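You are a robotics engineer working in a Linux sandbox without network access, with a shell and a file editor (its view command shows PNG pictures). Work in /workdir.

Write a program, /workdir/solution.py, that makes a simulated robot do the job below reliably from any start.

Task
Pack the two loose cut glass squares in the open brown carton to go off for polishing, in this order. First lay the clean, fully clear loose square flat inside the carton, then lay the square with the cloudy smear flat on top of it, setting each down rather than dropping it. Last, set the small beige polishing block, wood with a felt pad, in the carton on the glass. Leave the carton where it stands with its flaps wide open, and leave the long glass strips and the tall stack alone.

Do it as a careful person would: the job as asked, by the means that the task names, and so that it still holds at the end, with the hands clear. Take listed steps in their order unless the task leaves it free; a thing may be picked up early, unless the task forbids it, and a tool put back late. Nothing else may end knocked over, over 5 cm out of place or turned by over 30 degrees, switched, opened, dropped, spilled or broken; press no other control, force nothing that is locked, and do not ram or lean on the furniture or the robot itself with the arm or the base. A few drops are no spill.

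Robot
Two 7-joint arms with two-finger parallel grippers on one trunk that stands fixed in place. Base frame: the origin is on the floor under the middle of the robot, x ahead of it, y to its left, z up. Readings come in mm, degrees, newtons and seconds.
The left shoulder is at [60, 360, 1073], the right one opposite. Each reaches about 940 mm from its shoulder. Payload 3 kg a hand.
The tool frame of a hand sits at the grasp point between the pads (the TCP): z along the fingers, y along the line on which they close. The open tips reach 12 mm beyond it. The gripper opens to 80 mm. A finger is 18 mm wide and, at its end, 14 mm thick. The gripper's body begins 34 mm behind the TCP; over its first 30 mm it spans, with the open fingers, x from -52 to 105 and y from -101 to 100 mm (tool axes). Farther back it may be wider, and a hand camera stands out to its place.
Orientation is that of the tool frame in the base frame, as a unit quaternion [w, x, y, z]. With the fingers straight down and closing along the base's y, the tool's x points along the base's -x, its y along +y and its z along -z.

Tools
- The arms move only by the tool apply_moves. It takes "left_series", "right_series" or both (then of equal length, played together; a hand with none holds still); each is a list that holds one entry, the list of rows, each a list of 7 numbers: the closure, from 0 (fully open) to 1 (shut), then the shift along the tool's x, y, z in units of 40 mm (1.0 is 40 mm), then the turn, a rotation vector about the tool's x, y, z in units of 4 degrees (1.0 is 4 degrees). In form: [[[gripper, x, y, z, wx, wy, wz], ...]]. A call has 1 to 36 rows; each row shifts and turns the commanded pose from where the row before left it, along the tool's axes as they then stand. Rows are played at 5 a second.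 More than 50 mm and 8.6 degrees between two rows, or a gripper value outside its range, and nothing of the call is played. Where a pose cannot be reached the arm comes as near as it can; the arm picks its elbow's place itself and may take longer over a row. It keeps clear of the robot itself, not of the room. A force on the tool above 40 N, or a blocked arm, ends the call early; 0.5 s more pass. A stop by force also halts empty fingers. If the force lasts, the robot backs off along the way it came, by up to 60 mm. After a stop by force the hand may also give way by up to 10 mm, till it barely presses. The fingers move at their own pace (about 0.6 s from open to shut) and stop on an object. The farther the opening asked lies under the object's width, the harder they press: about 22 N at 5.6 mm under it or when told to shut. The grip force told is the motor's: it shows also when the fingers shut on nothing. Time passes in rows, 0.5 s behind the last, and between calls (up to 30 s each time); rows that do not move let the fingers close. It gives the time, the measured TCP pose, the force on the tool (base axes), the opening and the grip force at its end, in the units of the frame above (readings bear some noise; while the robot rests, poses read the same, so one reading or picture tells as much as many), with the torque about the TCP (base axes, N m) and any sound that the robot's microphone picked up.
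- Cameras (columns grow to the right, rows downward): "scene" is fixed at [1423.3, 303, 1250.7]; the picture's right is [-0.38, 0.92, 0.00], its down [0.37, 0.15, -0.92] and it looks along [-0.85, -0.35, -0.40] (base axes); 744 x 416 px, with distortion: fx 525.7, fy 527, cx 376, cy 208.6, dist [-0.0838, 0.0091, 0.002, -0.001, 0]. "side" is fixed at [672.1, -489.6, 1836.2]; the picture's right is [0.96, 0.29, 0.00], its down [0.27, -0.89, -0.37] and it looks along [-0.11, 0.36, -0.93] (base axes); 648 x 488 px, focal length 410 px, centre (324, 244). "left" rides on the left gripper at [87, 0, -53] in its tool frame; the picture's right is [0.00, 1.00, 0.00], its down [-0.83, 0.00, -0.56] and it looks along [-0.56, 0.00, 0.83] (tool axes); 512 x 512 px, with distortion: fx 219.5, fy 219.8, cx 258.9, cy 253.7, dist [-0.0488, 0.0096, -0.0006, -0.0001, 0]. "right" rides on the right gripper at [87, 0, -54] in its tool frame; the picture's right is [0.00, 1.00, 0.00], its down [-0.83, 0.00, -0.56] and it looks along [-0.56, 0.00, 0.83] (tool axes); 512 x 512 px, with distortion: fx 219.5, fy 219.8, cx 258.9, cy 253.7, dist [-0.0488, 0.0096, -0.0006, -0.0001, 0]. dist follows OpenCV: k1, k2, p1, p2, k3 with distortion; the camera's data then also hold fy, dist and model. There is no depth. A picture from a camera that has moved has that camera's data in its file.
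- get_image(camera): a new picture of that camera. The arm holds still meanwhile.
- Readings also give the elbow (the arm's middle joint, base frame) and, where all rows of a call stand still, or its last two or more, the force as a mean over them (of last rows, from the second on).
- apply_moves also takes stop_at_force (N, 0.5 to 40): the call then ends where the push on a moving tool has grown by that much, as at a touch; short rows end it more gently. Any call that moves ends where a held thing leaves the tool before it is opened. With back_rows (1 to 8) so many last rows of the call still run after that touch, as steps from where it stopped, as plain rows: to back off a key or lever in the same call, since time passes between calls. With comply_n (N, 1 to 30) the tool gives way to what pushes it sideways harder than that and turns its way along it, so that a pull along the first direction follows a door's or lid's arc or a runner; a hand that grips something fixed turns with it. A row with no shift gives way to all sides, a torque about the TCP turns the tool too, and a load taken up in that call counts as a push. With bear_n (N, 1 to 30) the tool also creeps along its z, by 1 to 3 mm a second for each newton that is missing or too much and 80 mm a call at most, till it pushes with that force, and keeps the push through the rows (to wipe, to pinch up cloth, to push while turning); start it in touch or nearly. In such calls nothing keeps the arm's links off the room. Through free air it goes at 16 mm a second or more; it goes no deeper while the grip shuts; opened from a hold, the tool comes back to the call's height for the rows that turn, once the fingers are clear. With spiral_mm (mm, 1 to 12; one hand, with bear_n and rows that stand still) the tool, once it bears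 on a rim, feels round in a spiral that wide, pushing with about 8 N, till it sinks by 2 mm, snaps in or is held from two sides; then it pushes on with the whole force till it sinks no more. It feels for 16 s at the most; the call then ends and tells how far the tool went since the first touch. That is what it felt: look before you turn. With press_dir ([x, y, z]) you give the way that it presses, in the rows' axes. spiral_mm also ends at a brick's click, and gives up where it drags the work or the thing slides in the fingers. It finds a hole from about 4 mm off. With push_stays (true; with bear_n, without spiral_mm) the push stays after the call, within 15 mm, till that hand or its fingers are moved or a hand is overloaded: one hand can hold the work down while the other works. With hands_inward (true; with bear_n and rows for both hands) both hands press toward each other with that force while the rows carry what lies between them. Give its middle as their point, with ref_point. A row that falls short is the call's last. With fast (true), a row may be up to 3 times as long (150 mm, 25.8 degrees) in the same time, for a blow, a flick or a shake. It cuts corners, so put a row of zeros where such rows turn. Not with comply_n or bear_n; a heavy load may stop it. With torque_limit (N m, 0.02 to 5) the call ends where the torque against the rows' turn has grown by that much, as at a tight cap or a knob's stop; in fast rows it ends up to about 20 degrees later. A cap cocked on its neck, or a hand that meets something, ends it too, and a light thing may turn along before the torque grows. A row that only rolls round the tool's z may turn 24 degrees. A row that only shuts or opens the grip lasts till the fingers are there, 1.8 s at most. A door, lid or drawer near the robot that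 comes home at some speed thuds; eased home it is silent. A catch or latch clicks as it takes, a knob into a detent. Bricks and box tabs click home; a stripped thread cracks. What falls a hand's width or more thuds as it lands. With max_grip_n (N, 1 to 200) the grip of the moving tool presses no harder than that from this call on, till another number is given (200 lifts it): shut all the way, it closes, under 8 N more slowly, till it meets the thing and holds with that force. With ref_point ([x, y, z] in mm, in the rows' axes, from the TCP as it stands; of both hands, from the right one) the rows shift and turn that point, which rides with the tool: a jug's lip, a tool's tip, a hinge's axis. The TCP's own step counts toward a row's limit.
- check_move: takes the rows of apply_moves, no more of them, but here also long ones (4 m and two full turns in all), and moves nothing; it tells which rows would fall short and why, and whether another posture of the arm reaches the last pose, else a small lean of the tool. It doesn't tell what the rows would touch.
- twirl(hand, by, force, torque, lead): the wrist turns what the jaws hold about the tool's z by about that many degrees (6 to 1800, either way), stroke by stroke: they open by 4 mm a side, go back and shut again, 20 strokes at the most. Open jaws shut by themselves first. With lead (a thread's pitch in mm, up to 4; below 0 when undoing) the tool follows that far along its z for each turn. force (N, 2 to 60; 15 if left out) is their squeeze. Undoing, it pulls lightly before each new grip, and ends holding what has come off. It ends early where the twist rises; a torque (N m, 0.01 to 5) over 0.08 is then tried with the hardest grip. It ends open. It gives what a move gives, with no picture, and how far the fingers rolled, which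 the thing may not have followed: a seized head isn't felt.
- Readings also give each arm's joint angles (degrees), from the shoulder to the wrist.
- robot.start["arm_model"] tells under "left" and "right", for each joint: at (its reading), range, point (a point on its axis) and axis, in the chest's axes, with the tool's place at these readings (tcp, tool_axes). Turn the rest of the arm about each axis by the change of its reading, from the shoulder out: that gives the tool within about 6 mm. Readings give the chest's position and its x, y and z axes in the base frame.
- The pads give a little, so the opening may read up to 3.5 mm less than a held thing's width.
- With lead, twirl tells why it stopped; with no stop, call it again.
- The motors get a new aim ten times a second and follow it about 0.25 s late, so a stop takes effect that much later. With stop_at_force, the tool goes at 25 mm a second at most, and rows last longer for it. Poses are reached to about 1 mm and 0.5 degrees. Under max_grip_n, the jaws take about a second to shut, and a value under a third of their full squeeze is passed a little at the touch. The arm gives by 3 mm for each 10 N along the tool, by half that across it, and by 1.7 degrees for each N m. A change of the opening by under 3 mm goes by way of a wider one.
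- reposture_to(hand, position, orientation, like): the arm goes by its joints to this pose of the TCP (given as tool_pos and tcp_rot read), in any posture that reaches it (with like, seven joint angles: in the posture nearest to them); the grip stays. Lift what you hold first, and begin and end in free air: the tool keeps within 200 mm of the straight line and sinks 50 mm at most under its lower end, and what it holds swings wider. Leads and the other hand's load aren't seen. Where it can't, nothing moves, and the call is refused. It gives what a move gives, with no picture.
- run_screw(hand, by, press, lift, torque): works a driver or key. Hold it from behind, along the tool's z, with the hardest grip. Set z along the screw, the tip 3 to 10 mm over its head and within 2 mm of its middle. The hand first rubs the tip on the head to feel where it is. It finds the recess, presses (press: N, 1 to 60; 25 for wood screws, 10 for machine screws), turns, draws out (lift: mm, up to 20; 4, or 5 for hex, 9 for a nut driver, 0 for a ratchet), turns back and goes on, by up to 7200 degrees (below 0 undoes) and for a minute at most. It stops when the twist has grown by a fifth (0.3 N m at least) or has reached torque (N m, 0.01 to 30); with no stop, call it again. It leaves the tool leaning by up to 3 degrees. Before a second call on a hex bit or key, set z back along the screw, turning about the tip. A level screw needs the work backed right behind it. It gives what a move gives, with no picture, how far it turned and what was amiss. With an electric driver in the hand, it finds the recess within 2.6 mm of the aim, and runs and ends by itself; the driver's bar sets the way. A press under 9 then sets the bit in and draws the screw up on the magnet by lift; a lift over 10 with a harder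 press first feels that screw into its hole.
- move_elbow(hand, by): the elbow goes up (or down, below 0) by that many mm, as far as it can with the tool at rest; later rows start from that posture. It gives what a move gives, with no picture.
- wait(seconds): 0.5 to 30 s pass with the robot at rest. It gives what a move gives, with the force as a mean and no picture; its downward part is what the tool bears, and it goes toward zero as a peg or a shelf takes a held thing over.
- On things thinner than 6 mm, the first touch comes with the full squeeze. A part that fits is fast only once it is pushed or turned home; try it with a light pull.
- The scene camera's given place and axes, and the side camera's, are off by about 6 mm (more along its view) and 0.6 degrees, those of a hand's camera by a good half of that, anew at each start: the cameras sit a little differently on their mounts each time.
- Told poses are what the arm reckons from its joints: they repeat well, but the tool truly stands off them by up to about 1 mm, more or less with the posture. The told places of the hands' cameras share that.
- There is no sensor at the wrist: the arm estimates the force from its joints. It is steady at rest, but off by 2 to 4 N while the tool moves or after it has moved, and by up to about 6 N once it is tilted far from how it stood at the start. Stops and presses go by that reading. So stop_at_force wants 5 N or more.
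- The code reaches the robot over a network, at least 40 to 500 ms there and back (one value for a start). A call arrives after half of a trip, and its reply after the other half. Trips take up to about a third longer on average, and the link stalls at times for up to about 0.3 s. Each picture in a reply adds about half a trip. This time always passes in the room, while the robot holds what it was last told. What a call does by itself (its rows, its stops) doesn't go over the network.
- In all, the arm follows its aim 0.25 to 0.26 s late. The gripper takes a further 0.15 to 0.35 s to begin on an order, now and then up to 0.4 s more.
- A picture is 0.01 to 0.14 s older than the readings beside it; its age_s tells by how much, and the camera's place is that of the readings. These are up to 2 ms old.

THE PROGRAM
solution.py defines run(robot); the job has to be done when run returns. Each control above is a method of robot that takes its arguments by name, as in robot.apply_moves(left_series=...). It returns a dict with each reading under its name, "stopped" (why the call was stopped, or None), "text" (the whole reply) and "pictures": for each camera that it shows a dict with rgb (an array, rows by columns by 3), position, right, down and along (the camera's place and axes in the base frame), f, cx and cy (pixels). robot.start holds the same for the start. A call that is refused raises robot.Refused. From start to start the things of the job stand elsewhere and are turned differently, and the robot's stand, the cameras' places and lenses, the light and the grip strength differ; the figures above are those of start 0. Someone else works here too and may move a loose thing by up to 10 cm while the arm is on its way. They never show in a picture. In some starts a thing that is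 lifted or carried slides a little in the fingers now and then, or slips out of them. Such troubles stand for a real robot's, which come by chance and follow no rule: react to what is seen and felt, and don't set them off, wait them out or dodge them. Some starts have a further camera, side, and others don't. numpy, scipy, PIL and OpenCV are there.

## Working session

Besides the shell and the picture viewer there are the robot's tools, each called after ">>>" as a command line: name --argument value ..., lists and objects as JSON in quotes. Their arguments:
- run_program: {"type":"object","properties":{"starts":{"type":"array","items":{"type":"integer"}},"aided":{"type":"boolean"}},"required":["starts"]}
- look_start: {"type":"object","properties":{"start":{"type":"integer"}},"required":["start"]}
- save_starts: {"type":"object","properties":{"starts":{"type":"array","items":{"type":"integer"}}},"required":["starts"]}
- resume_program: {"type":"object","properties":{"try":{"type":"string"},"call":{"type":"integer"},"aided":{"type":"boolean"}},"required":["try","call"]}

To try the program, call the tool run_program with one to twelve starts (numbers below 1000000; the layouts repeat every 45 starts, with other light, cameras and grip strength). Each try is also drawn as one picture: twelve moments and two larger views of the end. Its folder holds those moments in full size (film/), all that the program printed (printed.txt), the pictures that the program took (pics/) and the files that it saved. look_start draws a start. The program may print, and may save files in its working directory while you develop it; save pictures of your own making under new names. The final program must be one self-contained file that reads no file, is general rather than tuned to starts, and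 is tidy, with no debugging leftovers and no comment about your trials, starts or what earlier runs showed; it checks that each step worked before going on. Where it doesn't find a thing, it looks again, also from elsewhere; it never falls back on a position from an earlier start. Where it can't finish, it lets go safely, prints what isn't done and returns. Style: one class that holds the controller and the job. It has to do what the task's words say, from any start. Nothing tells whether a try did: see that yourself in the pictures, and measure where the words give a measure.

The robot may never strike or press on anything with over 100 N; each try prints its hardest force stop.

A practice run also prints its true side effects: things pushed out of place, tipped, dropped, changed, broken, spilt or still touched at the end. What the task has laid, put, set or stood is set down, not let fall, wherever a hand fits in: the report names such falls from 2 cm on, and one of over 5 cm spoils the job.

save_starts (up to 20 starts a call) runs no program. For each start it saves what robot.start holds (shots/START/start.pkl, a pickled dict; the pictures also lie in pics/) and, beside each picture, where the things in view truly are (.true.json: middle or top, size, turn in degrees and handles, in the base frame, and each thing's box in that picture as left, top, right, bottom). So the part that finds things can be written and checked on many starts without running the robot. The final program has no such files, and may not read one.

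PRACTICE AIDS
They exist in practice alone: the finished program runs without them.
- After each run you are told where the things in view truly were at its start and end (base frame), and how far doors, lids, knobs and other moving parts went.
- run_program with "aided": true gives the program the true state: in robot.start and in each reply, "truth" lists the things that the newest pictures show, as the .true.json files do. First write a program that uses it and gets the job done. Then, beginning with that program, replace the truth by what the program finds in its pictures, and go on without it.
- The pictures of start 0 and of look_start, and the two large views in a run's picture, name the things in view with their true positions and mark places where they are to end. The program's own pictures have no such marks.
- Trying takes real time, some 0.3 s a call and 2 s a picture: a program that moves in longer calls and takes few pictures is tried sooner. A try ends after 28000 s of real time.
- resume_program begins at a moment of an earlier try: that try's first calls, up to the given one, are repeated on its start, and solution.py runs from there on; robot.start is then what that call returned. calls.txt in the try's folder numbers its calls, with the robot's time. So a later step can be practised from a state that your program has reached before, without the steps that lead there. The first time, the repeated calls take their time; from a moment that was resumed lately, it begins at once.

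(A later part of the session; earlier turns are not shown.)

```bash
cd /workdir && cat src/d_see.py src/d_see2.py
```

```text
    # ------------------------------------------------------------------ cameras

    def look(self, hand):
        picture = self.call('get_image', camera=hand)['pictures'][hand]
        position, axes = self.pose(hand)
        told = np.column_stack([picture['right'], picture['down'], picture['along']])
        self.mount.setdefault(hand, ((picture['position'] - position) @ axes, axes.T @ told))
        return self.with_maps(dict(picture, hand=hand, pose=(position, axes), opening=self.readings[hand + '_opening']))

    def with_maps(self, view):
        """Adds the maps that things are found in. Most are blank where the hand itself shows."""
        red, green, blue = cv2.split((view['rgb'] * self.balance[view['hand']]).astype(np.float32) + 6)
        grey = (red + green + blue) / 3
        teal, yellow = (green - red) / grey, (green - blue) / grey
        shown = np.ones_like(grey)
        shown[int(0.77 * len(grey)):] = np.nan
        self.blank(view, shown, hand_boxes(view['opening'])[-6:], *view['pose'], 4)
        return dict(view, whole=np.log(grey), green=np.clip(teal / 0.25, 0, 1), band=green - red,
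                    grey=np.log(grey) * shown, teal=teal * shown, yellow=yellow * shown,
                    brown=np.clip(np.minimum((yellow - teal) / 0.5, yellow / 0.2), 0, 1) * shown)

    def blank(self, view, values, parts, position, axes, margin):
        for centre, attitude, half in parts:
            corners = self.project(view, position + (centre + CORNERS * (half + margin) @ attitude.T) @ axes.T)
            cv2.fillConvexPoly(values, cv2.convexHull(corners.astype(np.int32)), np.nan)

    def camera(self, view):
        (position, axes), (offset, attitude) = view['pose'], self.mount[view['hand']]
        return position + axes @ offset, axes @ attitude

    def project(self, view, points):
        position, axes = self.camera(view)
        local = ((points - position) @ axes).astype(np.float32)
        x, y = np.clip(np.moveaxis(local[..., :2] / np.maximum(local[..., 2:], 1e-3), -1, 0), -3, 3)
        k1, k2, p1, p2, k3 = map(float, view.get('dist', [0] * 5))
        r = x * x + y * y
        gain = 1 + r * (k1 + r * (k2 + r * k3)) + 2 * p1 * y + 2 * p2 * x
        return np.stack([view['f'] * (x * gain + p2 * r) + view['cx'],
                         view.get('fy', view['f']) * (y * gain + p1 * r) + view['cy']], -1)

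    def sample(self, view, name, points):
        """A map's values where these points show; not a number where they don't."""
        pixels = self.project(view, points)
        rows = pixels.reshape(len(pixels), -1, 2)
        return cv2.remap(view[name], rows, None, cv2.INTER_LINEAR, borderValue=np.nan).reshape(pixels.shape[:-1])

    def texture(self, view, points):
        """The fine pattern of brightness at a grid of points, with even contrast."""
        values = self.sample(view, 'grey', points)
        detail = cv2.GaussianBlur(values, (7, 7), 0.8) - cv2.blur(np.nan_to_num(values), (7, 7))
        return detail / np.sqrt(cv2.GaussianBlur(np.nan_to_num(detail) ** 2, None, 4) + 1e-5)

    def match_texture(self, views):
        """For pairs of views, the rays (in camera axes) that meet at the same bits of the table."""
        points = grid(AREA, 1.5, self.top)
        matches = []
        for (a, first), (b, second) in combinations([(view, self.texture(view, points)) for view in views], 2):
            pairs = []
            for i, j in product(*(range(30, size - 30, 24) for size in first.shape)):
                patch, field = first[i - 18:i + 19, j - 18:j + 19], second[i - 28:i + 29, j - 28:j + 29]
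                if np.isnan(patch).any() or np.isnan(field).any():
                    continue
                scores = cv2.matchTemplate(field, patch, cv2.TM_CCOEFF_NORMED)
                u, v = np.unravel_index(scores.argmax(), scores.shape)
                if scores[u, v] > 0.4 and 0 < min(u, v) and max(u, v) < 20:
                    offset = [u + summit(scores[u - 1:u + 2, v]) - 10, v + summit(scores[u, v - 1:v + 2]) - 10, 0]
                    pairs.append([points[i, j], points[i, j] + 1.5 * np.array(offset)])
            if pairs:
                matches.append([(view, (seen - self.camera(view)[0]) @ self.camera(view)[1])
                                for view, seen in zip((a, b), np.swapaxes(pairs, 0, 1))])
        return matches

    def place_camera(self, view):
        """Finds where a camera sits from the outer edges and the tips of its open hand's dark pads."""
        sides, ones = np.array([[1], [-1]]), np.ones(8)
        edges = np.concatenate([vec(9, 48.9 * sides, np.linspace(-3, 6, 8)), vec(9, sides * np.linspace(42.5, 47, 8), 8.9)])
        outward = np.concatenate([vec(0, sides * ones, 0), vec(0, 0 * sides, ones)])
        position, axes = view['pose']

        def cost(*shift):
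            points = edges - vec(*shift)[:, None, None]
            return sum(-np.sign(reach) * self.sample(view, 'whole', position + (points + reach * outward) @ axes.T).mean((1, 2))
                       for reach in (-1.4, -0.6, 0.6, 1.4))
        return minimise(cost, [(-11, 11)] * 3, 60, 40)[1]

    def calibrate(self, views):
        """Finds the table's height, as the level at which the views agree, and how the cameras sit. Tells if it could."""
        def agreement(height):
            textures = [self.texture(view, grid(AREA, 5, height)) for view in views]
            return sum(np.nansum(a * b) for a, b in combinations(textures, 2))

        def adopt(values):
            self.top = values[6]
            for hand, twist in zip(HANDS, values[:6].reshape(2, 3)):
                self.mount[hand] = self.mount[hand][0], before[hand][1] @ Rotation.from_rotvec(np.radians(twist)).as_matrix()

        def misfit(values):
            adopt(values)
            parts = [values[:6]]
            for pair in matches:
                ends = []
                for view, rays in pair:
                    position, axes = self.camera(view)
                    rays = rays @ axes.T
                    ends.append(position + rays * (self.top - position[2]) / rays[:, 2:])
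                parts.append((ends[0] - ends[1])[:, :2].ravel())
            return np.concatenate(parts)

        for first in (True, False):
            for hand in HANDS:
                shift = np.median([self.place_camera(view) for view in views if view['hand'] == hand], 0)
                self.mount[hand] = self.mount[hand][0] + shift, self.mount[hand][1]
            if first:
                self.top = max(self.shoulder['left'][2] - np.arange(150, 450, 5.0), key=agreement)
            before, matches = dict(self.mount), self.match_texture(views)
            if sum(len(pair[0][1]) for pair in matches) < 100:
                return False
            adopt(least_squares(misfit, np.r_[np.zeros(6), self.top], loss='soft_l1', f_scale=0.8).x)
        for hand in HANDS:
            tints = np.array([[view[name][::4, ::4] for view in views if view['hand'] == hand] for name in ('teal', 'yellow')])
            teal, yellow = np.median(tints[:, np.abs(tints).max(0) < 0.12], -1)
            self.balance[hand] = self.balance[hand] * [1 + teal, 1, 1 + yellow]
        return True

    def contrast(self, views, name, parts, position, axes, reaches):
        """How sharply a map falls off across the edges of boxes at an array of poses, less what is missing inside."""
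        inside, outside = (position[:, None] + points @ np.swapaxes(axes, 1, 2) for points in probes(parts, reaches))
        total = 0
        for view in views:
            within, beyond = self.sample(view, name, inside), self.sample(view, name, outside)
            total += np.nan_to_num(within - beyond).mean(-1) - 0.3 * np.nan_to_num(1 - within).mean(-1)
        return total / len(views)

    def fit_spot(self, views, name, parts, guess, shift, twist):
        """The spot near a guess at which boxes match a map best, and the score of that match."""
        for reaches, spread in (([4, 10], [shift, shift, twist]), ([1, 2.5], [6, 6, 6])):
            def cost(x, y, yaw):
                return -self.contrast(views, name, parts, vec(x, y, self.top), turn(Z, yaw), reaches)
            score, guess = minimise(cost, np.column_stack([guess - spread, guess + spread]), 30, 22)
        return guess, -score

    def densest(self, views, name, height, size):
        """The place on the table above which most views show most of a map."""
        points = grid((self.edge + 20, *AREA[1:]), 5, self.top + height)
        layers = np.array([self.sample(view, name, points) for view in views])
        votes = (np.nan_to_num(layers) - 2 * np.nan_to_num(1 - layers)).sum(0)
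        votes = ndimage.gaussian_filter(np.maximum(votes, 0), size / 5, mode='constant')
        return np.r_[points.reshape(-1, 3)[votes.argmax(), :2], 0]

    def without(self, views, parts, spot):
        """The views, blank where a thing stands in the way."""
        for view in views:
            shown = np.ones_like(view['grey'])
            self.blank(view, shown, parts, np.r_[spot[:2], self.top], turn(Z, spot[2]), 3)
            yield {**view, **{name: view[name] * shown for name in ('grey', 'teal', 'yellow', 'brown')}}

    def plan_view(self, views, name, points):
        """A map at a grid of points, the nearest views counting most."""
        values = np.array([self.sample(view, name, points) for view in views])
        weights = np.array([(300 / norm(points - self.camera(view)[0])) ** 2 for view in views]) * np.isfinite(values)
        return ((np.nan_to_num(values) * weights).sum(0) / (weights.sum(0) + 1e-9)).astype(np.float32)

    def find_edge(self, views):
        """The table's near edge is the sharpest change of colour ahead of the robot."""
        points = grid((AREA[0], 700, -450, 450), 1, self.top)
        profile = np.median(self.plan_view(views, 'teal', points), 1)
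        return points[2 + np.abs(profile[4:] - profile[:-4]).argmax(), 0, 0]

    def square_candidates(self, views, area):
        """Spots where four green lines form a square and end at its corners, with the strength of the faintest."""
        step = SIDE / 72
        points = grid(area, step, self.top + PANE / 2)
        teal = self.plan_view(views, 'teal', points)
        size = int(np.hypot(*teal.shape)) + 100
        best, best_yaw = np.zeros_like(teal), np.zeros_like(teal)
        for yaw in np.arange(0, 90, 2.0):
            warp = cv2.getRotationMatrix2D((teal.shape[1] / 2, teal.shape[0] / 2), -yaw, 1)
            warp[:, 2] += (size - np.array(teal.shape[::-1])) / 2
            turned = cv2.warpAffine(teal, warp, (size, size))
            sides = []
            for axis in (0, 1):
                lines = ndimage.uniform_filter1d(turned, 21, axis)
                ridge = np.clip(lines - np.maximum(np.roll(lines, 3, 1 - axis), np.roll(lines, -3, 1 - axis)), -0.01, 0.04)
                line, near = (ndimage.maximum_filter1d(ridge, width, 1 - axis) for width in (3, 9))
                side = ((line + np.roll(line, 21, axis) + np.roll(line, -21, axis)) / 3
                        - 0.8 * np.maximum(np.roll(near, 52, axis), np.roll(near, -52, axis)))
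                sides += [np.roll(side, across, 1 - axis) for across in (36, -36)]
            score = (np.sum(sides, 0) - np.max(sides, 0)) / 3
            score = cv2.warpAffine(score, warp, teal.shape[::-1], flags=cv2.WARP_INVERSE_MAP | cv2.INTER_LINEAR)
            best_yaw[score > best] = yaw
            best = np.maximum(best, score)
        peaks = np.argwhere((best == ndimage.maximum_filter(best, 61)) & (best > 0.002))
        return sorted(((best[i, j], np.r_[points[i, j, :2], best_yaw[i, j]]) for i, j in peaks), key=lambda entry: -entry[0])

    def fit_square(self, view, guess, spread=(5, 5, 4)):
        """The spot near a guess where a square's green outline shows best, and how well each side shows, faintest first."""
        outward = apply(turn(Z, [0, 90, 180, 270]), X)[:, None]
        outline = outward * SIDE / 2 + np.cross(Z, outward) * np.linspace(-48, 48, 17)[:, None] + Z * PANE / 2

        def sides(x, y, yaw):
            total = 0
            for reach in (1.2, 3.5):
                on, out, within = (self.sample(view, 'teal', vec(x, y, self.top)[:, None, None]
                                               + apply(turn(Z, yaw)[:, None, None], outline + shift * outward))
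                                   for shift in (0, reach, -reach))
                total += np.clip(np.nan_to_num(on - (out + within) / 2), -0.05, 0.15).mean(-1)
            return total / 2
        _, spot = minimise(lambda *where: -np.sqrt(np.maximum(sides(*where), 0) + 0.002).sum(-1),
                           np.column_stack([guess - spread, guess + spread]), 24, 20)
        return spot, np.sort(sides(*spot[:, None])[0])

    def runs_on(self, view, spot):
        """Whether green lines run on past two corners of a square, as they do at the end of a scored strip."""
        outward = apply(turn(Z, spot[2] + 90 * np.arange(4)), X)[:, None, None, None]
        along = np.array([1, -1])[:, None, None, None] * (SIDE / 2 + np.linspace(10, 70, 20))[:, None, None]
        points = np.cross(Z, outward) * along + outward * (SIDE / 2 + np.arange(-9, 10))[:, None]
        teal = self.sample(view, 'teal', np.r_[spot[:2], self.top + PANE / 2] + points)
        ridges = np.nan_to_num(teal[..., 3:-3] - np.maximum(teal[..., 6:], teal[..., :-6]))
        return np.sum(np.median(ridges, -2).max(-1) > 0.02) >= 2

    def square_name(self, view, spot):
        """Tells the squares apart by how much paler and yellower the middle is than the rim; None if they don't both show."""
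        ring = apply(turn(Z, spot[2] + np.arange(0, 360, 10.0)), X)
        square = ring / np.abs(ring @ turn(Z, spot[2])).max(-1, keepdims=True)
        points = np.r_[spot[:2], self.top + PANE] + np.array([8 * ring, 16 * ring, 44 * square, 48 * square])
        paler, yellower = (np.median(self.sample(view, name, points).reshape(2, -1), -1) @ [1, -1]
                           for name in ('grey', 'yellow'))
        return None if np.isnan(paler) else ORDER[int(yellower > 0.017 and paler > 0.05)]

    def find_strips(self, views):
        """Boxes round the green lines that belong to no loose square."""
        points = grid((self.edge + 8, 950, *AREA[2:]), 1.5, self.top + PANE / 2)
        teal = cv2.GaussianBlur(self.plan_view(views, 'teal', points), None, 1.3)
        lines = cv2.morphologyEx(teal, cv2.MORPH_TOPHAT, np.ones((9, 9))) > 0.022
        for spot in self.squares.values():
            lines &= np.abs((points - np.r_[spot[:2], 0]) @ turn(Z, spot[2]))[..., :2].max(-1) > SIDE / 2 + 7
        labels, _ = ndimage.label(lines, np.ones((3, 3)))
        strips = []
        for index, where in enumerate(ndimage.find_objects(labels), 1):
            centre, size, yaw = cv2.minAreaRect(points[where][labels[where] == index, :2].astype(np.float32))
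            if max(size) > 50:
                strips.append(self.on_table([*centre, yaw], [*size, PANE]))
        return strips

    def band_widths(self, view, rays):
        """How wide the green band that starts between the fingers looks along rays in the tool's middle plane."""
        step = 0.002
        points = self.camera(view)[0] + 100 * (rays[:, None] + np.arange(-0.24, 0.24, step)[:, None] * Y) @ view['pose'][1].T
        green = np.nan_to_num(self.sample(view, 'green', points))
        patches, _ = ndimage.label(ndimage.binary_opening(cv2.blur(green, (3, 3)) > 0.5, np.ones((3, 7))))
        between = patches[40:70, 60:-60]
        band = patches == np.bincount(between[between > 0], minlength=2)[1:].argmax() + 1
        slopes = ndimage.gaussian_filter(np.nan_to_num(self.sample(view, 'band', points)), (2, 1.5), (0, 1))
        near = ndimage.maximum_filter1d(band, 9, 1)
        near[:, [0, -1]] = False
        sides = np.clip([(slopes * near).argmax(1), (slopes * near).argmin(1)], 1, band.shape[1] - 2)
        first, second = (side + summit([slopes[np.arange(len(rays)), side + k] for k in (-1, 0, 1)]) for side in sides)
        rough = step * band.sum(1)
        return np.select([rough < 0.024, rough < 0.14], [0, step * np.maximum(second - first, 1)], np.nan)

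    def measure_grip(self, view, plan):
        """The lean, offset and bite of the pinched square. It shows edge on, as a band that is wider where it is nearer."""
        eye = self.mount['left'][0] * [1, 0, 1]
        rays = apply(turn(Y, np.arange(-np.degrees(np.arctan2(eye[0] - 22, -34 - eye[2])), 14, 0.25)), Z)
        widths = self.band_widths(view, rays)
        planned = np.array([plan['lean'], plan['offset'], plan['bite']])

        def cost(lean, offset, bite, gain):
            position, attitude = square_grip(plan['roll'], lean, offset, bite)
            origin, directions = (position + attitude @ eye)[:, None, :2], (rays @ np.swapaxes(attitude, 1, 2))[..., :2] + 1e-9
            enter = ((-np.sign(directions) * SIDE / 2 - origin) / directions).max(-1)
            leave = ((np.sign(directions) * SIDE / 2 - origin) / directions).min(-1)
            expected = np.where(enter < leave, gain[:, None] * PANE / np.maximum(enter, 10), 0)
            misfit = np.nanmean(np.minimum(np.abs(expected - widths), np.where(expected * widths > 0, 0.006, 0.015)), -1)
            return 1e4 * misfit + 0.7 * np.abs(vec(lean, offset, bite) - planned).sum(-1) + 20 * np.abs(gain - 1)

        bounds = np.column_stack([planned - [25, 20, 25], planned + [25, 20, 10]])
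        return minimise(cost, [*bounds, (0.88, 1.12)], 30, 45)[1][:3]
```

```bash
cd /workdir && cat src/d_see3.py; cat src/z_aided.py; cat build.sh ed.py; cat gm.py gm2.py t7.py; ls runs | tail -30
```

```text
    # ------------------------------------------------------------------ finding things

    def overlook(self, hand, nearer=0):
        """Three views of one side of the table."""
        views = []
        for x, y, z, yaw in OVERLOOKS[hand]:
            self.swing(hand, self.chest + [x - nearer, y, z], turn(Z, yaw + nearer / 3) @ DOWN, 80)
            views.append(self.look(hand))
        return views

    def bearing(self, hand, spot):
        return heading(spot[:2] - self.shoulder[hand][:2])

    def look_at(self, hand, spot, yaw, aside=0):
        """A view of a spot from above, along yaw or turned aside. The hand leans outward as far as its reach demands."""
        bearing = self.bearing(hand, spot)
        last_joint = np.clip(wrap(HANDS[hand] * (yaw - bearing) + 45) - 45, ROLL_RANGE[0] + 20, ROLL_RANGE[1] - 20)
        last_joint -= np.copysign(aside, last_joint + 45)
        axes = turn(Z, bearing) @ turn(Y, -np.arange(0, 44, 3.0)) @ turn(Z, HANDS[hand] * last_joint) @ DOWN
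        position = np.r_[spot[:2], self.top] - apply(axes, self.mount[hand][0] + (300 if hand == 'left' else 200) * GAZE)
        index = np.argmin(excess(self.stretch(hand, position, axes)[0], REACH - 15))
        self.swing(hand, position[index], axes[index], 80)
        return self.look(hand)

    def find_table(self):
        """Views of the table from both hands, with the cameras calibrated on them."""
        for nearer in (0, 70):
            views = self.overlook('right', nearer) + self.overlook('left', nearer)
            if self.calibrate(views):
                return [self.with_maps(view) for view in views]
        raise RuntimeError('the table was not found')

    def survey(self):
        """Finds the table and what stands on it."""
        views = self.find_table()
        self.edge = self.find_edge(views)
        self.find_carton(views[3:])
        guess = self.densest(views[3:], 'green', 60, 30)
        self.stack, score = self.fit_spot(views[3:], 'green', [box(STACK * Z / 2, STACK)], guess, 75, 45)
        self.fixtures = [self.on_table(self.stack, STACK + 8)] if score > 0.03 else []
        self.find_block(views[3:])
        self.find_squares(views, set(ORDER[:2]))
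        self.fixtures += self.find_strips(self.unhidden(views))

    def unhidden(self, views):
        """The views without the carton and the stack."""
        views = self.without(views, carton_shape(), self.carton)
        return list(self.without(views, [box(STACK * Z / 2, STACK + 12)], self.stack))

    def find_carton(self, views):
        for nearer in (70, None):
            guess = self.densest(views, 'brown', 70, 65)
            spot, score = max((self.fit_spot(views, 'brown', carton_shape(), guess, shift, 90) for shift in (50, 120)),
                              key=lambda entry: entry[1])
            if score > 0.05:
                break
            if nearer is None:
                raise RuntimeError('the carton was not found')
            views = self.overlook('left', nearer)
        self.carton = spot if self.carton is None else np.r_[spot[:2], self.carton[2] + wrap(spot[2] - self.carton[2], 180)]

    def block_in(self, views):
        views = self.unhidden(views)
        return self.fit_spot(views, 'brown', WOOD, self.densest(views, 'brown', 22, 15), 45, 90)

    def find_block(self, views):
        for nearer in (0, 70, None):
            spot, score = self.block_in(views)
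            if score > (0.04 if len(views) > 1 else 0.1):
                self.block = spot
                return
            if nearer is None:
                raise RuntimeError('the block was not found')
            views = self.overlook('left', nearer)

    def block_is_there(self, view):
        """Whether a close view agrees with where the block was, as far as no flap hides it."""
        face = np.r_[self.block[:2], self.top] + grid((-40, 41, -22, 23), 4, BLOCK[2]) @ turn(Z, self.block[2]).T
        spot, score = self.block_in([view])
        return (np.mean(self.sample(self.unhidden([view])[0], 'brown', face) < 0.3) < 0.15
                and (score < 0.2 or norm((spot - self.block)[:2]) < 10))

    def squares_in(self, view, near):
        """The loose squares that a close view shows round a spot, by name."""
        found = {}
        for score, spot in self.square_candidates([view], np.repeat(near[:2], 2) + [-190, 190, -190, 190])[:3]:
            spot, sides = self.fit_square(view, spot)
            name = self.square_name(view, spot)
            if name and score > 0.013 and sides[1] > 0.02 and not self.runs_on(view, spot):
                found.setdefault(name, spot)
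        return found

    def find_squares(self, views, names):
        """Takes a close look at the likely places till the named squares are found."""
        missing = set(names)
        for nearer in (70, None):
            for _, spot in self.square_candidates(self.unhidden(views), (self.edge - 60, 950, -700, 700))[:4]:
                hand = 'left' if spot[1] > 60 else 'right'
                found = self.squares_in(self.unhidden([self.look_at(hand, spot, 0)])[0], spot)
                self.squares.update({name: found[name] for name in missing & set(found)})
                missing -= set(found)
                if not missing:
                    return
            if nearer is None:
                raise RuntimeError(f'the {" and the ".join(sorted(missing))} could not be found')
            views = self.overlook('right', nearer) + self.overlook('left', nearer)

    def find_square(self, name):
        """Looks at a square where it last was, and all over the table if it is gone."""
        spot = self.squares.pop(name, None)
        for aside in () if spot is None else (0, 35):
            found = self.squares_in(self.look_at('right', spot, 0, aside), spot)
            self.squares.update({other: found[other] for other in found if other not in self.packed})
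            if name in found:
                return
        self.find_squares(self.overlook('right') + self.overlook('left'), {name})

    def carton_in(self, view):
        """The carton's spot in a close view that may show a held square, or None if it isn't near where it was."""
        held = cv2.dilate((cv2.blur(view['green'], (3, 3)) > 0.4).astype(np.uint8), np.ones((7, 7)))
        view = dict(view, brown=np.where(held, np.float32('nan'), view['brown']))
        spot, score = self.fit_spot([view], 'brown', carton_shape(), self.carton, 15, 8)
        return spot if score > 0.08 and norm((spot - self.carton)[:2]) < 13 else None

    def look_into_carton(self, aside):
        for _ in range(2):
            far = norm(self.carton[:2] - self.shoulder['left'][:2]) > 790
            yaw = self.bearing('left', self.carton) - 170 if far else self.carton[2] + self.end
            view = self.look_at('left', self.carton, yaw, aside)
            spot = self.carton_in(view)
            if spot is not None:
                self.carton = spot
                return view
            self.find_carton(self.overlook('left'))
        raise RuntimeError('the carton was not found')

    def shows_packed(self, view, name):
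        """Whether a view shows a thing on the carton's floor.

        The clear square shows by its green edges, the other by its pale smear, the block as brown as bright as the smear.
        """
        points = np.r_[self.carton[:2], self.top] + grid((-68, 69, -60, 61), 1, FLOOR + PANE) @ turn(Z, self.carton[2]).T
        teal, yellow, grey = (self.sample(view, map_name, points) for map_name in ('teal', 'yellow', 'grey'))
        if name == ORDER[0]:
            return np.sum(teal > -0.1) > 100
        if name == ORDER[1]:
            return ndimage.binary_opening(yellow - teal < 0.25, np.ones((15, 15))).sum() > 1200
        middle = np.s_[18:-18, 12:-12]
        return np.sum((yellow - teal > 0.4)[middle] & (grey[middle] > np.nanpercentile(grey[middle], 90) - 0.2)) > 1200

import sys, pickle, time, traceback
if __name__!='solution':
    LOG=open('log.txt','w',buffering=1); _print=print
    def print(*a):
        _print(*a,file=LOG)
        if str(a[0]).startswith(('A step','Stopped')): _print(*a)
np.set_printoptions(precision=1, suppress=True, linewidth=220)
NAMES={'block':'felt polishing block','clear square':'single glass square','smeared square':'smeared glass square','carton':'small carton_top'}
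def caller(skip=('follow','move','shift','swing','look','call','look_at','attempt')):
    return [f.name for f in traceback.extract_stack()[:-1] if f.name not in skip and not f.name.startswith('<')][-1]
class Dev(Packer):
    def __init__(s,robot):
        s.truth={}; s.note(robot.start); super().__init__(robot); s.cur='clear square'; s.n=0; s.calls=0
    def note(s,r):
        for x in r.get('truth',[]): s.truth[x['name']+('_top' if 'top' in x else '')]=x
    def call(s,control,**a):
        r=super().call(control,**a); s.note(r); s.calls+=1
        if r.get('stopped') and ('stop_at_force' not in a or 'left the' in r['stopped']): print('   STOP',caller(),r['stopped'][:90])
        for l in r['text'].split('\n'):
            if 'sound' in l or 'heard' in l or 'out of reach' in l: print('   ',caller(),l)
        return r
    def follow(s,hand,way,**k):
        way=list(way); g=[w[0] for w in way if w[0] is not None]
        try: touched=super().follow(hand,way,**k)
        finally:
            c=caller()
            if g and not s.readings['stopped'] and c!='slide' and norm(g[-1]-s.pose(hand)[0])>3: print('   SHORT',c,hand,g[-1],s.pose(hand)[0],s.readings[hand+'_joint angles'])
        if hand=='left' and c in ('pack_square','stand_square','lower_square','pack_block','carry_square','pick_block','set_block','put_back','withdraw'): s.mark(c[:5]+(' T' if touched else ''))
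        if c=='slide' and (touched or k.get('spin')==2): print('   touch' if touched else '   drag','z %.1f'%s.pose(hand)[0][2],s.readings[hand+'_contact_force'])
        return touched
    def spot(s,n):
        t=s.truth.get(NAMES[n]); return np.full(3,np.nan) if t is None else np.array([*t.get('centre',t.get('top'))[:2],t['yaw']])
    def err(s,n,spot):
        d=spot-s.spot(n); d[2]=wrap(d[2],90); return d
    def look(s,hand):
        v=super().look(hand); s.n+=1
        d={k:x for k,x in v.items() if k not in('whole','band','green','grey','teal','yellow','brown','rgb')}
        d['png']=cv2.imencode('.png',v['rgb'])[1]
        d['state']={k:getattr(s,k) for k in ('mount','balance','top','edge','carton','block','stack','squares','fixtures','packed','end','cur')}; d['truth']=s.truth; d['plan']=getattr(s,'plan',None); d['call']=s.calls
        pickle.dump(d,open('%02d_%s.pkl'%(s.n,caller()),'wb')); return v
    def survey(s):
        super().survey()
        print('survey top %.1f edge %.0f'%(s.top,s.edge),'carton',s.err('carton',s.carton),'block',s.err('block',s.block),[s.err(n,p) for n,p in s.squares.items()],len(s.fixtures))
    def plan_laying(s,yaws,rolls,grip=None):
        c,p=super().plan_laying(yaws,rolls,grip); s.plan=dict(p); print('plan %.1f'%c,np.array(list(p.values()))); return c,p
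    def plan_setting(s,spot=None,grip=None):
        c,p=super().plan_setting(spot,grip); print('setting %.1f'%c,spot,p); return c,p
    def find_square(s,n):
        p=s.squares.get(n); super().find_square(n); print('square',n,s.squares[n],'err',s.err(n,s.squares[n]),'expected',p,'#',s.n)
    def fit_spot(s,views,name,parts,guess,*a):
        spot,score=super().fit_spot(views,name,parts,guess,*a)
        if name=='brown': n='carton' if len(parts)==3 else 'block'; print('   fit',n,caller(('fit_spot',)),'%.2f'%score,s.err(n,spot),'#',s.n)
        return spot,score
    def fit_square(s,*a,**k):
        spot,sides=super().fit_square(*a,**k)
        if caller(('fit_square',)) in('is_there',): print('   there',(sides*100),s.err(s.cur,spot),'#',s.n)
        return spot,sides
    def shows_packed(s,v,n):
        r=super().shows_packed(v,n); print('PACKED',n,r,s.truth and [s.truth[NAMES[n]][k] for k in ('tilt','foot_top_z')]); return r
    def plan_touch(s,way):
        p,A=super().plan_touch(way); print('touch plan',way[0],way[-1],'yaw %.0f pitch %.0f'%(heading(A[-1][:,1])-90,np.degrees(np.arccos(-A[-1][2,2]))),'st %.0f'%s.stretch('right',p,A)[0].max()); return p,A
    def pack_square(s,n): s.cur=n; return super().pack_square(n)
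    def pack_block(s,n): s.cur='block'; return super().pack_block(n)
    def true_grip(s,plan):
        g=s.truth[NAMES[s.cur]]; p,R=s.pose('left'); c=(np.array(g['centre'])-p)@R
        def yaw(l):
            A=R@square_grip(plan['roll'],l,0,0)[1].T
            return min(abs(wrap(heading(A[:,0])-g['yaw'],90)),abs(wrap(heading(A[:,1])-g['yaw'],90)))
        lean=min(plan['lean']+np.arange(-20,20,0.1),key=lambda l:yaw(l)+0.01*abs(l-plan['lean']))
        H=square_grip(plan['roll'],lean,0,0)[1]; q=-H@c
        bite=(q[0]+SIDE/2)/H[0,2]
        return np.array([lean,q[1]-bite*H[1,2],bite])
    def measure_grip(s,view,plan):
        g=super().measure_grip(view,plan); o,A=square_grip(plan['roll'],*g); p,R=s.pose('left')
        print('grip',np.array(g),'centre err',(-o@A-(np.array(s.truth[NAMES[s.cur]]['centre'])-p)@R)[[0,2]] if s.truth else '','#',s.n); return g
    def mark(s,tag):
        if not s.truth: return print(tag,'t %.0f'%s.readings['t'],'op',s.readings['left_opening'])
        g=s.truth[NAMES[s.cur]]; p,R=s.pose('left')
        print(tag.ljust(7),'t %.0f'%s.readings['t'],'inhand',(np.array(g['centre'])-p)@R,'yaw',g['yaw'],'tilt',g['tilt'],g['foot_top_z'],'carton',-s.err('carton',s.carton),'op',s.readings['left_opening'],'st %.0f'%s.stretch('left',p,R)[0])
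def run(robot):
    d=Dev(robot); d.run(); print('end t',d.readings['t'],'calls',d.calls)
#!/bin/bash
# usage: build.sh tail-file
cd /workdir/src; cat a_head.py b_ctl.py c_plan.py $(ls d_*.py 2>/dev/null) e_job.py "$@" > ../solution.py; python3 -m py_compile ../solution.py
def sub(f,a,b):
    f='/workdir/src/'+f
    s=open(f).read(); assert s.count(a)==1,(f,a,s.count(a)); open(f,'w').write(s.replace(a,b))
def between(f,a,b,new):
    f='/workdir/src/'+f
    s=open(f).read(); i=s.index(a); j=s.index(b,i+1) if b else len(s); open(f,'w').write(s[:i]+new+s[j:])
"""Held-square views of aided runs, with their true grips."""
import glob,pickle,sys,numpy as np,cv2,importlib
from rp import Fake
import solution as S
np.set_printoptions(precision=1,suppress=True,linewidth=200)
ST=pickle.load(open('shots/0/start.pkl','rb'))
NAMES={'clear square':'single glass square','smeared square':'smeared glass square'}
FILES=sorted(f for p in ('026','027','030','037','039') for k in ('pack','stand') for f in glob.glob(f'runs/{p}_*/*_{k}_square.pkl'))
def get(f,M=S):
    d=pickle.load(open(f,'rb')); P=M.Packer(Fake(ST))
    for k,x in d['state'].items(): setattr(P,k,x)
    v=P.with_maps(dict(d,rgb=cv2.imdecode(d['png'],1))); plan=d['plan']
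    g=d['truth'][NAMES[P.cur]]; p,R=d['pose']; c=(np.array(g['centre'])-p)@R
    def yaw(l):
        A=R@S.square_grip(plan['roll'],l,0,0)[1].T
        return min(abs(S.wrap(S.heading(A[:,0])-g['yaw'],90)),abs(S.wrap(S.heading(A[:,1])-g['yaw'],90)))
    lean=min(plan['lean']+np.arange(-20,20,0.25),key=lambda l:yaw(l)+0.01*abs(l-plan['lean']))
    H=S.square_grip(plan['roll'],lean,0,0)[1]; q=-H@c; bite=(q[0]+S.SIDE/2)/H[0,2]
    return P,v,plan,np.array([lean,q[1]-bite*H[1,2],bite])
def corner_error(roll,a,b):
    out=[]
    for g in (a,b):
        o,A=S.square_grip(roll,*g); out.append((S.CORNERS[::2]*[S.SIDE/2,S.SIDE/2,0]-o)@A)
    return S.norm(out[0]-out[1]).max()
if __name__=='__main__':
    E=[]
    for f in FILES:
        P,v,plan,true=get(f); p=dict(plan,lean=true[0],offset=true[1],bite=true[2])
        g=P.measure_grip(v,p); E.append(corner_error(plan['roll'],g,true))
    E=np.array(E); print(len(E),np.percentile(E,[50,75,90,95,99,100]))
    ims=[]
    for i in np.argsort(-E)[:12]:
        P,v,plan,true=get(FILES[i]); g=P.measure_grip(v,dict(plan,lean=true[0],offset=true[1],bite=true[2])); print(FILES[i][5:-11],'%.1f'%E[i],true,g-true)
        ims.append(cv2.putText(v['rgb'][40:420,190:330,::-1].copy(),'%.0f'%E[i],(5,20),0,0.7,(0,255,255),2))
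    cv2.imwrite('v/a.png',np.hstack(ims))
from gm import *
from solution import *
import os
def prep(f):
    P,v,plan,true=get(f)
    eye=P.mount['left'][0]*[1,0,1]
    rays=apply(turn(Y,np.arange(-np.degrees(np.arctan2(eye[0]-22,-34-eye[2])),14,0.25)),Z)
    return eye,rays,P.band_widths(v,rays),plan['roll'],true
if os.path.exists('/tmp/gm.pkl'): D=pickle.load(open('/tmp/gm.pkl','rb'))
else: D=[prep(f) for f in FILES]; pickle.dump(D,open('/tmp/gm.pkl','wb'))
def fit(d,planned,w):
    eye,rays,widths,roll,_=d
    def cost(lean,offset,bite,gain):
        position,attitude=square_grip(roll,lean,offset,bite)
        origin,directions=(position+attitude@eye)[:,None,:2],(rays@np.swapaxes(attitude,1,2))[...,:2]+1e-9
        enter=((-np.sign(directions)*SIDE/2-origin)/directions).max(-1); leave=((np.sign(directions)*SIDE/2-origin)/directions).min(-1)
        expected=np.where(enter<leave,gain[:,None]*PANE/np.maximum(enter,10),0)
        misfit=np.nanmean(np.minimum(np.abs(expected-widths),np.where(expected*widths>0,0.006,0.015)),-1)
        return 1e4*misfit+w[0]*np.abs(lean-planned[0])+w[1]*np.abs(offset-planned[1])+w[2]*np.abs(bite-planned[2])+w[3]*np.abs(gain-1)
    bounds=np.column_stack([planned-[25,20,25],planned+[25,20,10]])
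    return minimise(cost,[*bounds,(0.88,1.12)],30,45)[1][:3]
if __name__=='__main__':
  for w in eval(sys.argv[1]):
    out=[]
    for slide in (0,1):
        rng=np.random.default_rng(1); E=[]; E0=[]
        for d in D[::1+slide]:
            prior=d[4]+rng.normal(0,[0.6,1,1])+slide*rng.uniform([-10,-5,0],[10,5,8])
            E.append(corner_error(d[3],fit(d,prior,w),d[4])); E0.append(corner_error(d[3],prior,d[4]))
        out.append((np.percentile(E,[50,90,98,100]),np.median(E0).round(1)))
    print(w,'still',*out[0],' slid',*out[1],flush=True)
import sys,pickle,numpy as np
from gs import truth
from rp import Fake
import solution as S
np.set_printoptions(precision=0,suppress=True,linewidth=200)
def setup(n):
    T=truth(n); st=pickle.load(open(f'shots/{n}/start.pkl','rb'))
    P=S.Packer(Fake(st)); P.top=800.; P.edge=round(T['first square of the single glass strip'][0]-52,-1); P.carton=T['small carton']; P.block=T['felt polishing block']
    return P
def show(P,c,p):
    pos,ax,gap=P.laying_way(**p); j=P.stretch('left',pos[0],ax[0])[1]; s,_=P.stretch('left',pos,ax,j)
    room=S.clearance(pos,ax,S.hand_boxes(gap),P.obstacles())
    return 'c %.0f %s st %.0f@%d room %.1f@%d j %.0f'%(c,np.array(list(p.values())),s.max(),s.argmax(),room.min(),room.argmin(),j)
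if __name__=='__main__':
  for n in map(int,sys.argv[1:]):
    P=setup(n); print('layout',n,'(yaw roll lean offset bite steep slope last opening short)')
    for r in (0,180):
        c,p=P.plan_laying([P.carton[2],P.carton[2]+180],(r,)); print(' ',show(P,c,p))
    c,p=P.plan_laying([P.carton[2],P.carton[2]+180],(0,180))
    g=np.array([p['lean'],p['offset'],p['bite']])
    for d in ([0,0,0],[0,0,3],[0,0,-3],[3,0,0],[-3,0,0],[0,4,0],[0,-4,0]):
        print('    ',d,show(P,*P.plan_laying([p['yaw']],[p['roll']],g+d)))
034_start38
034_start39
034_start40
034_start41
034_start42
034_start43
034_start44
037_start38
037_start41
038_start80
038_start81
038_start82
038_start83
038_start84
038_start85
038_start86
038_start87
038_start88
038_start89
039_start83
039_start84
040_start120
040_start128
040_start129
040_start83
041_start114
041_start116
041_start117
041_start83
041_start84
```

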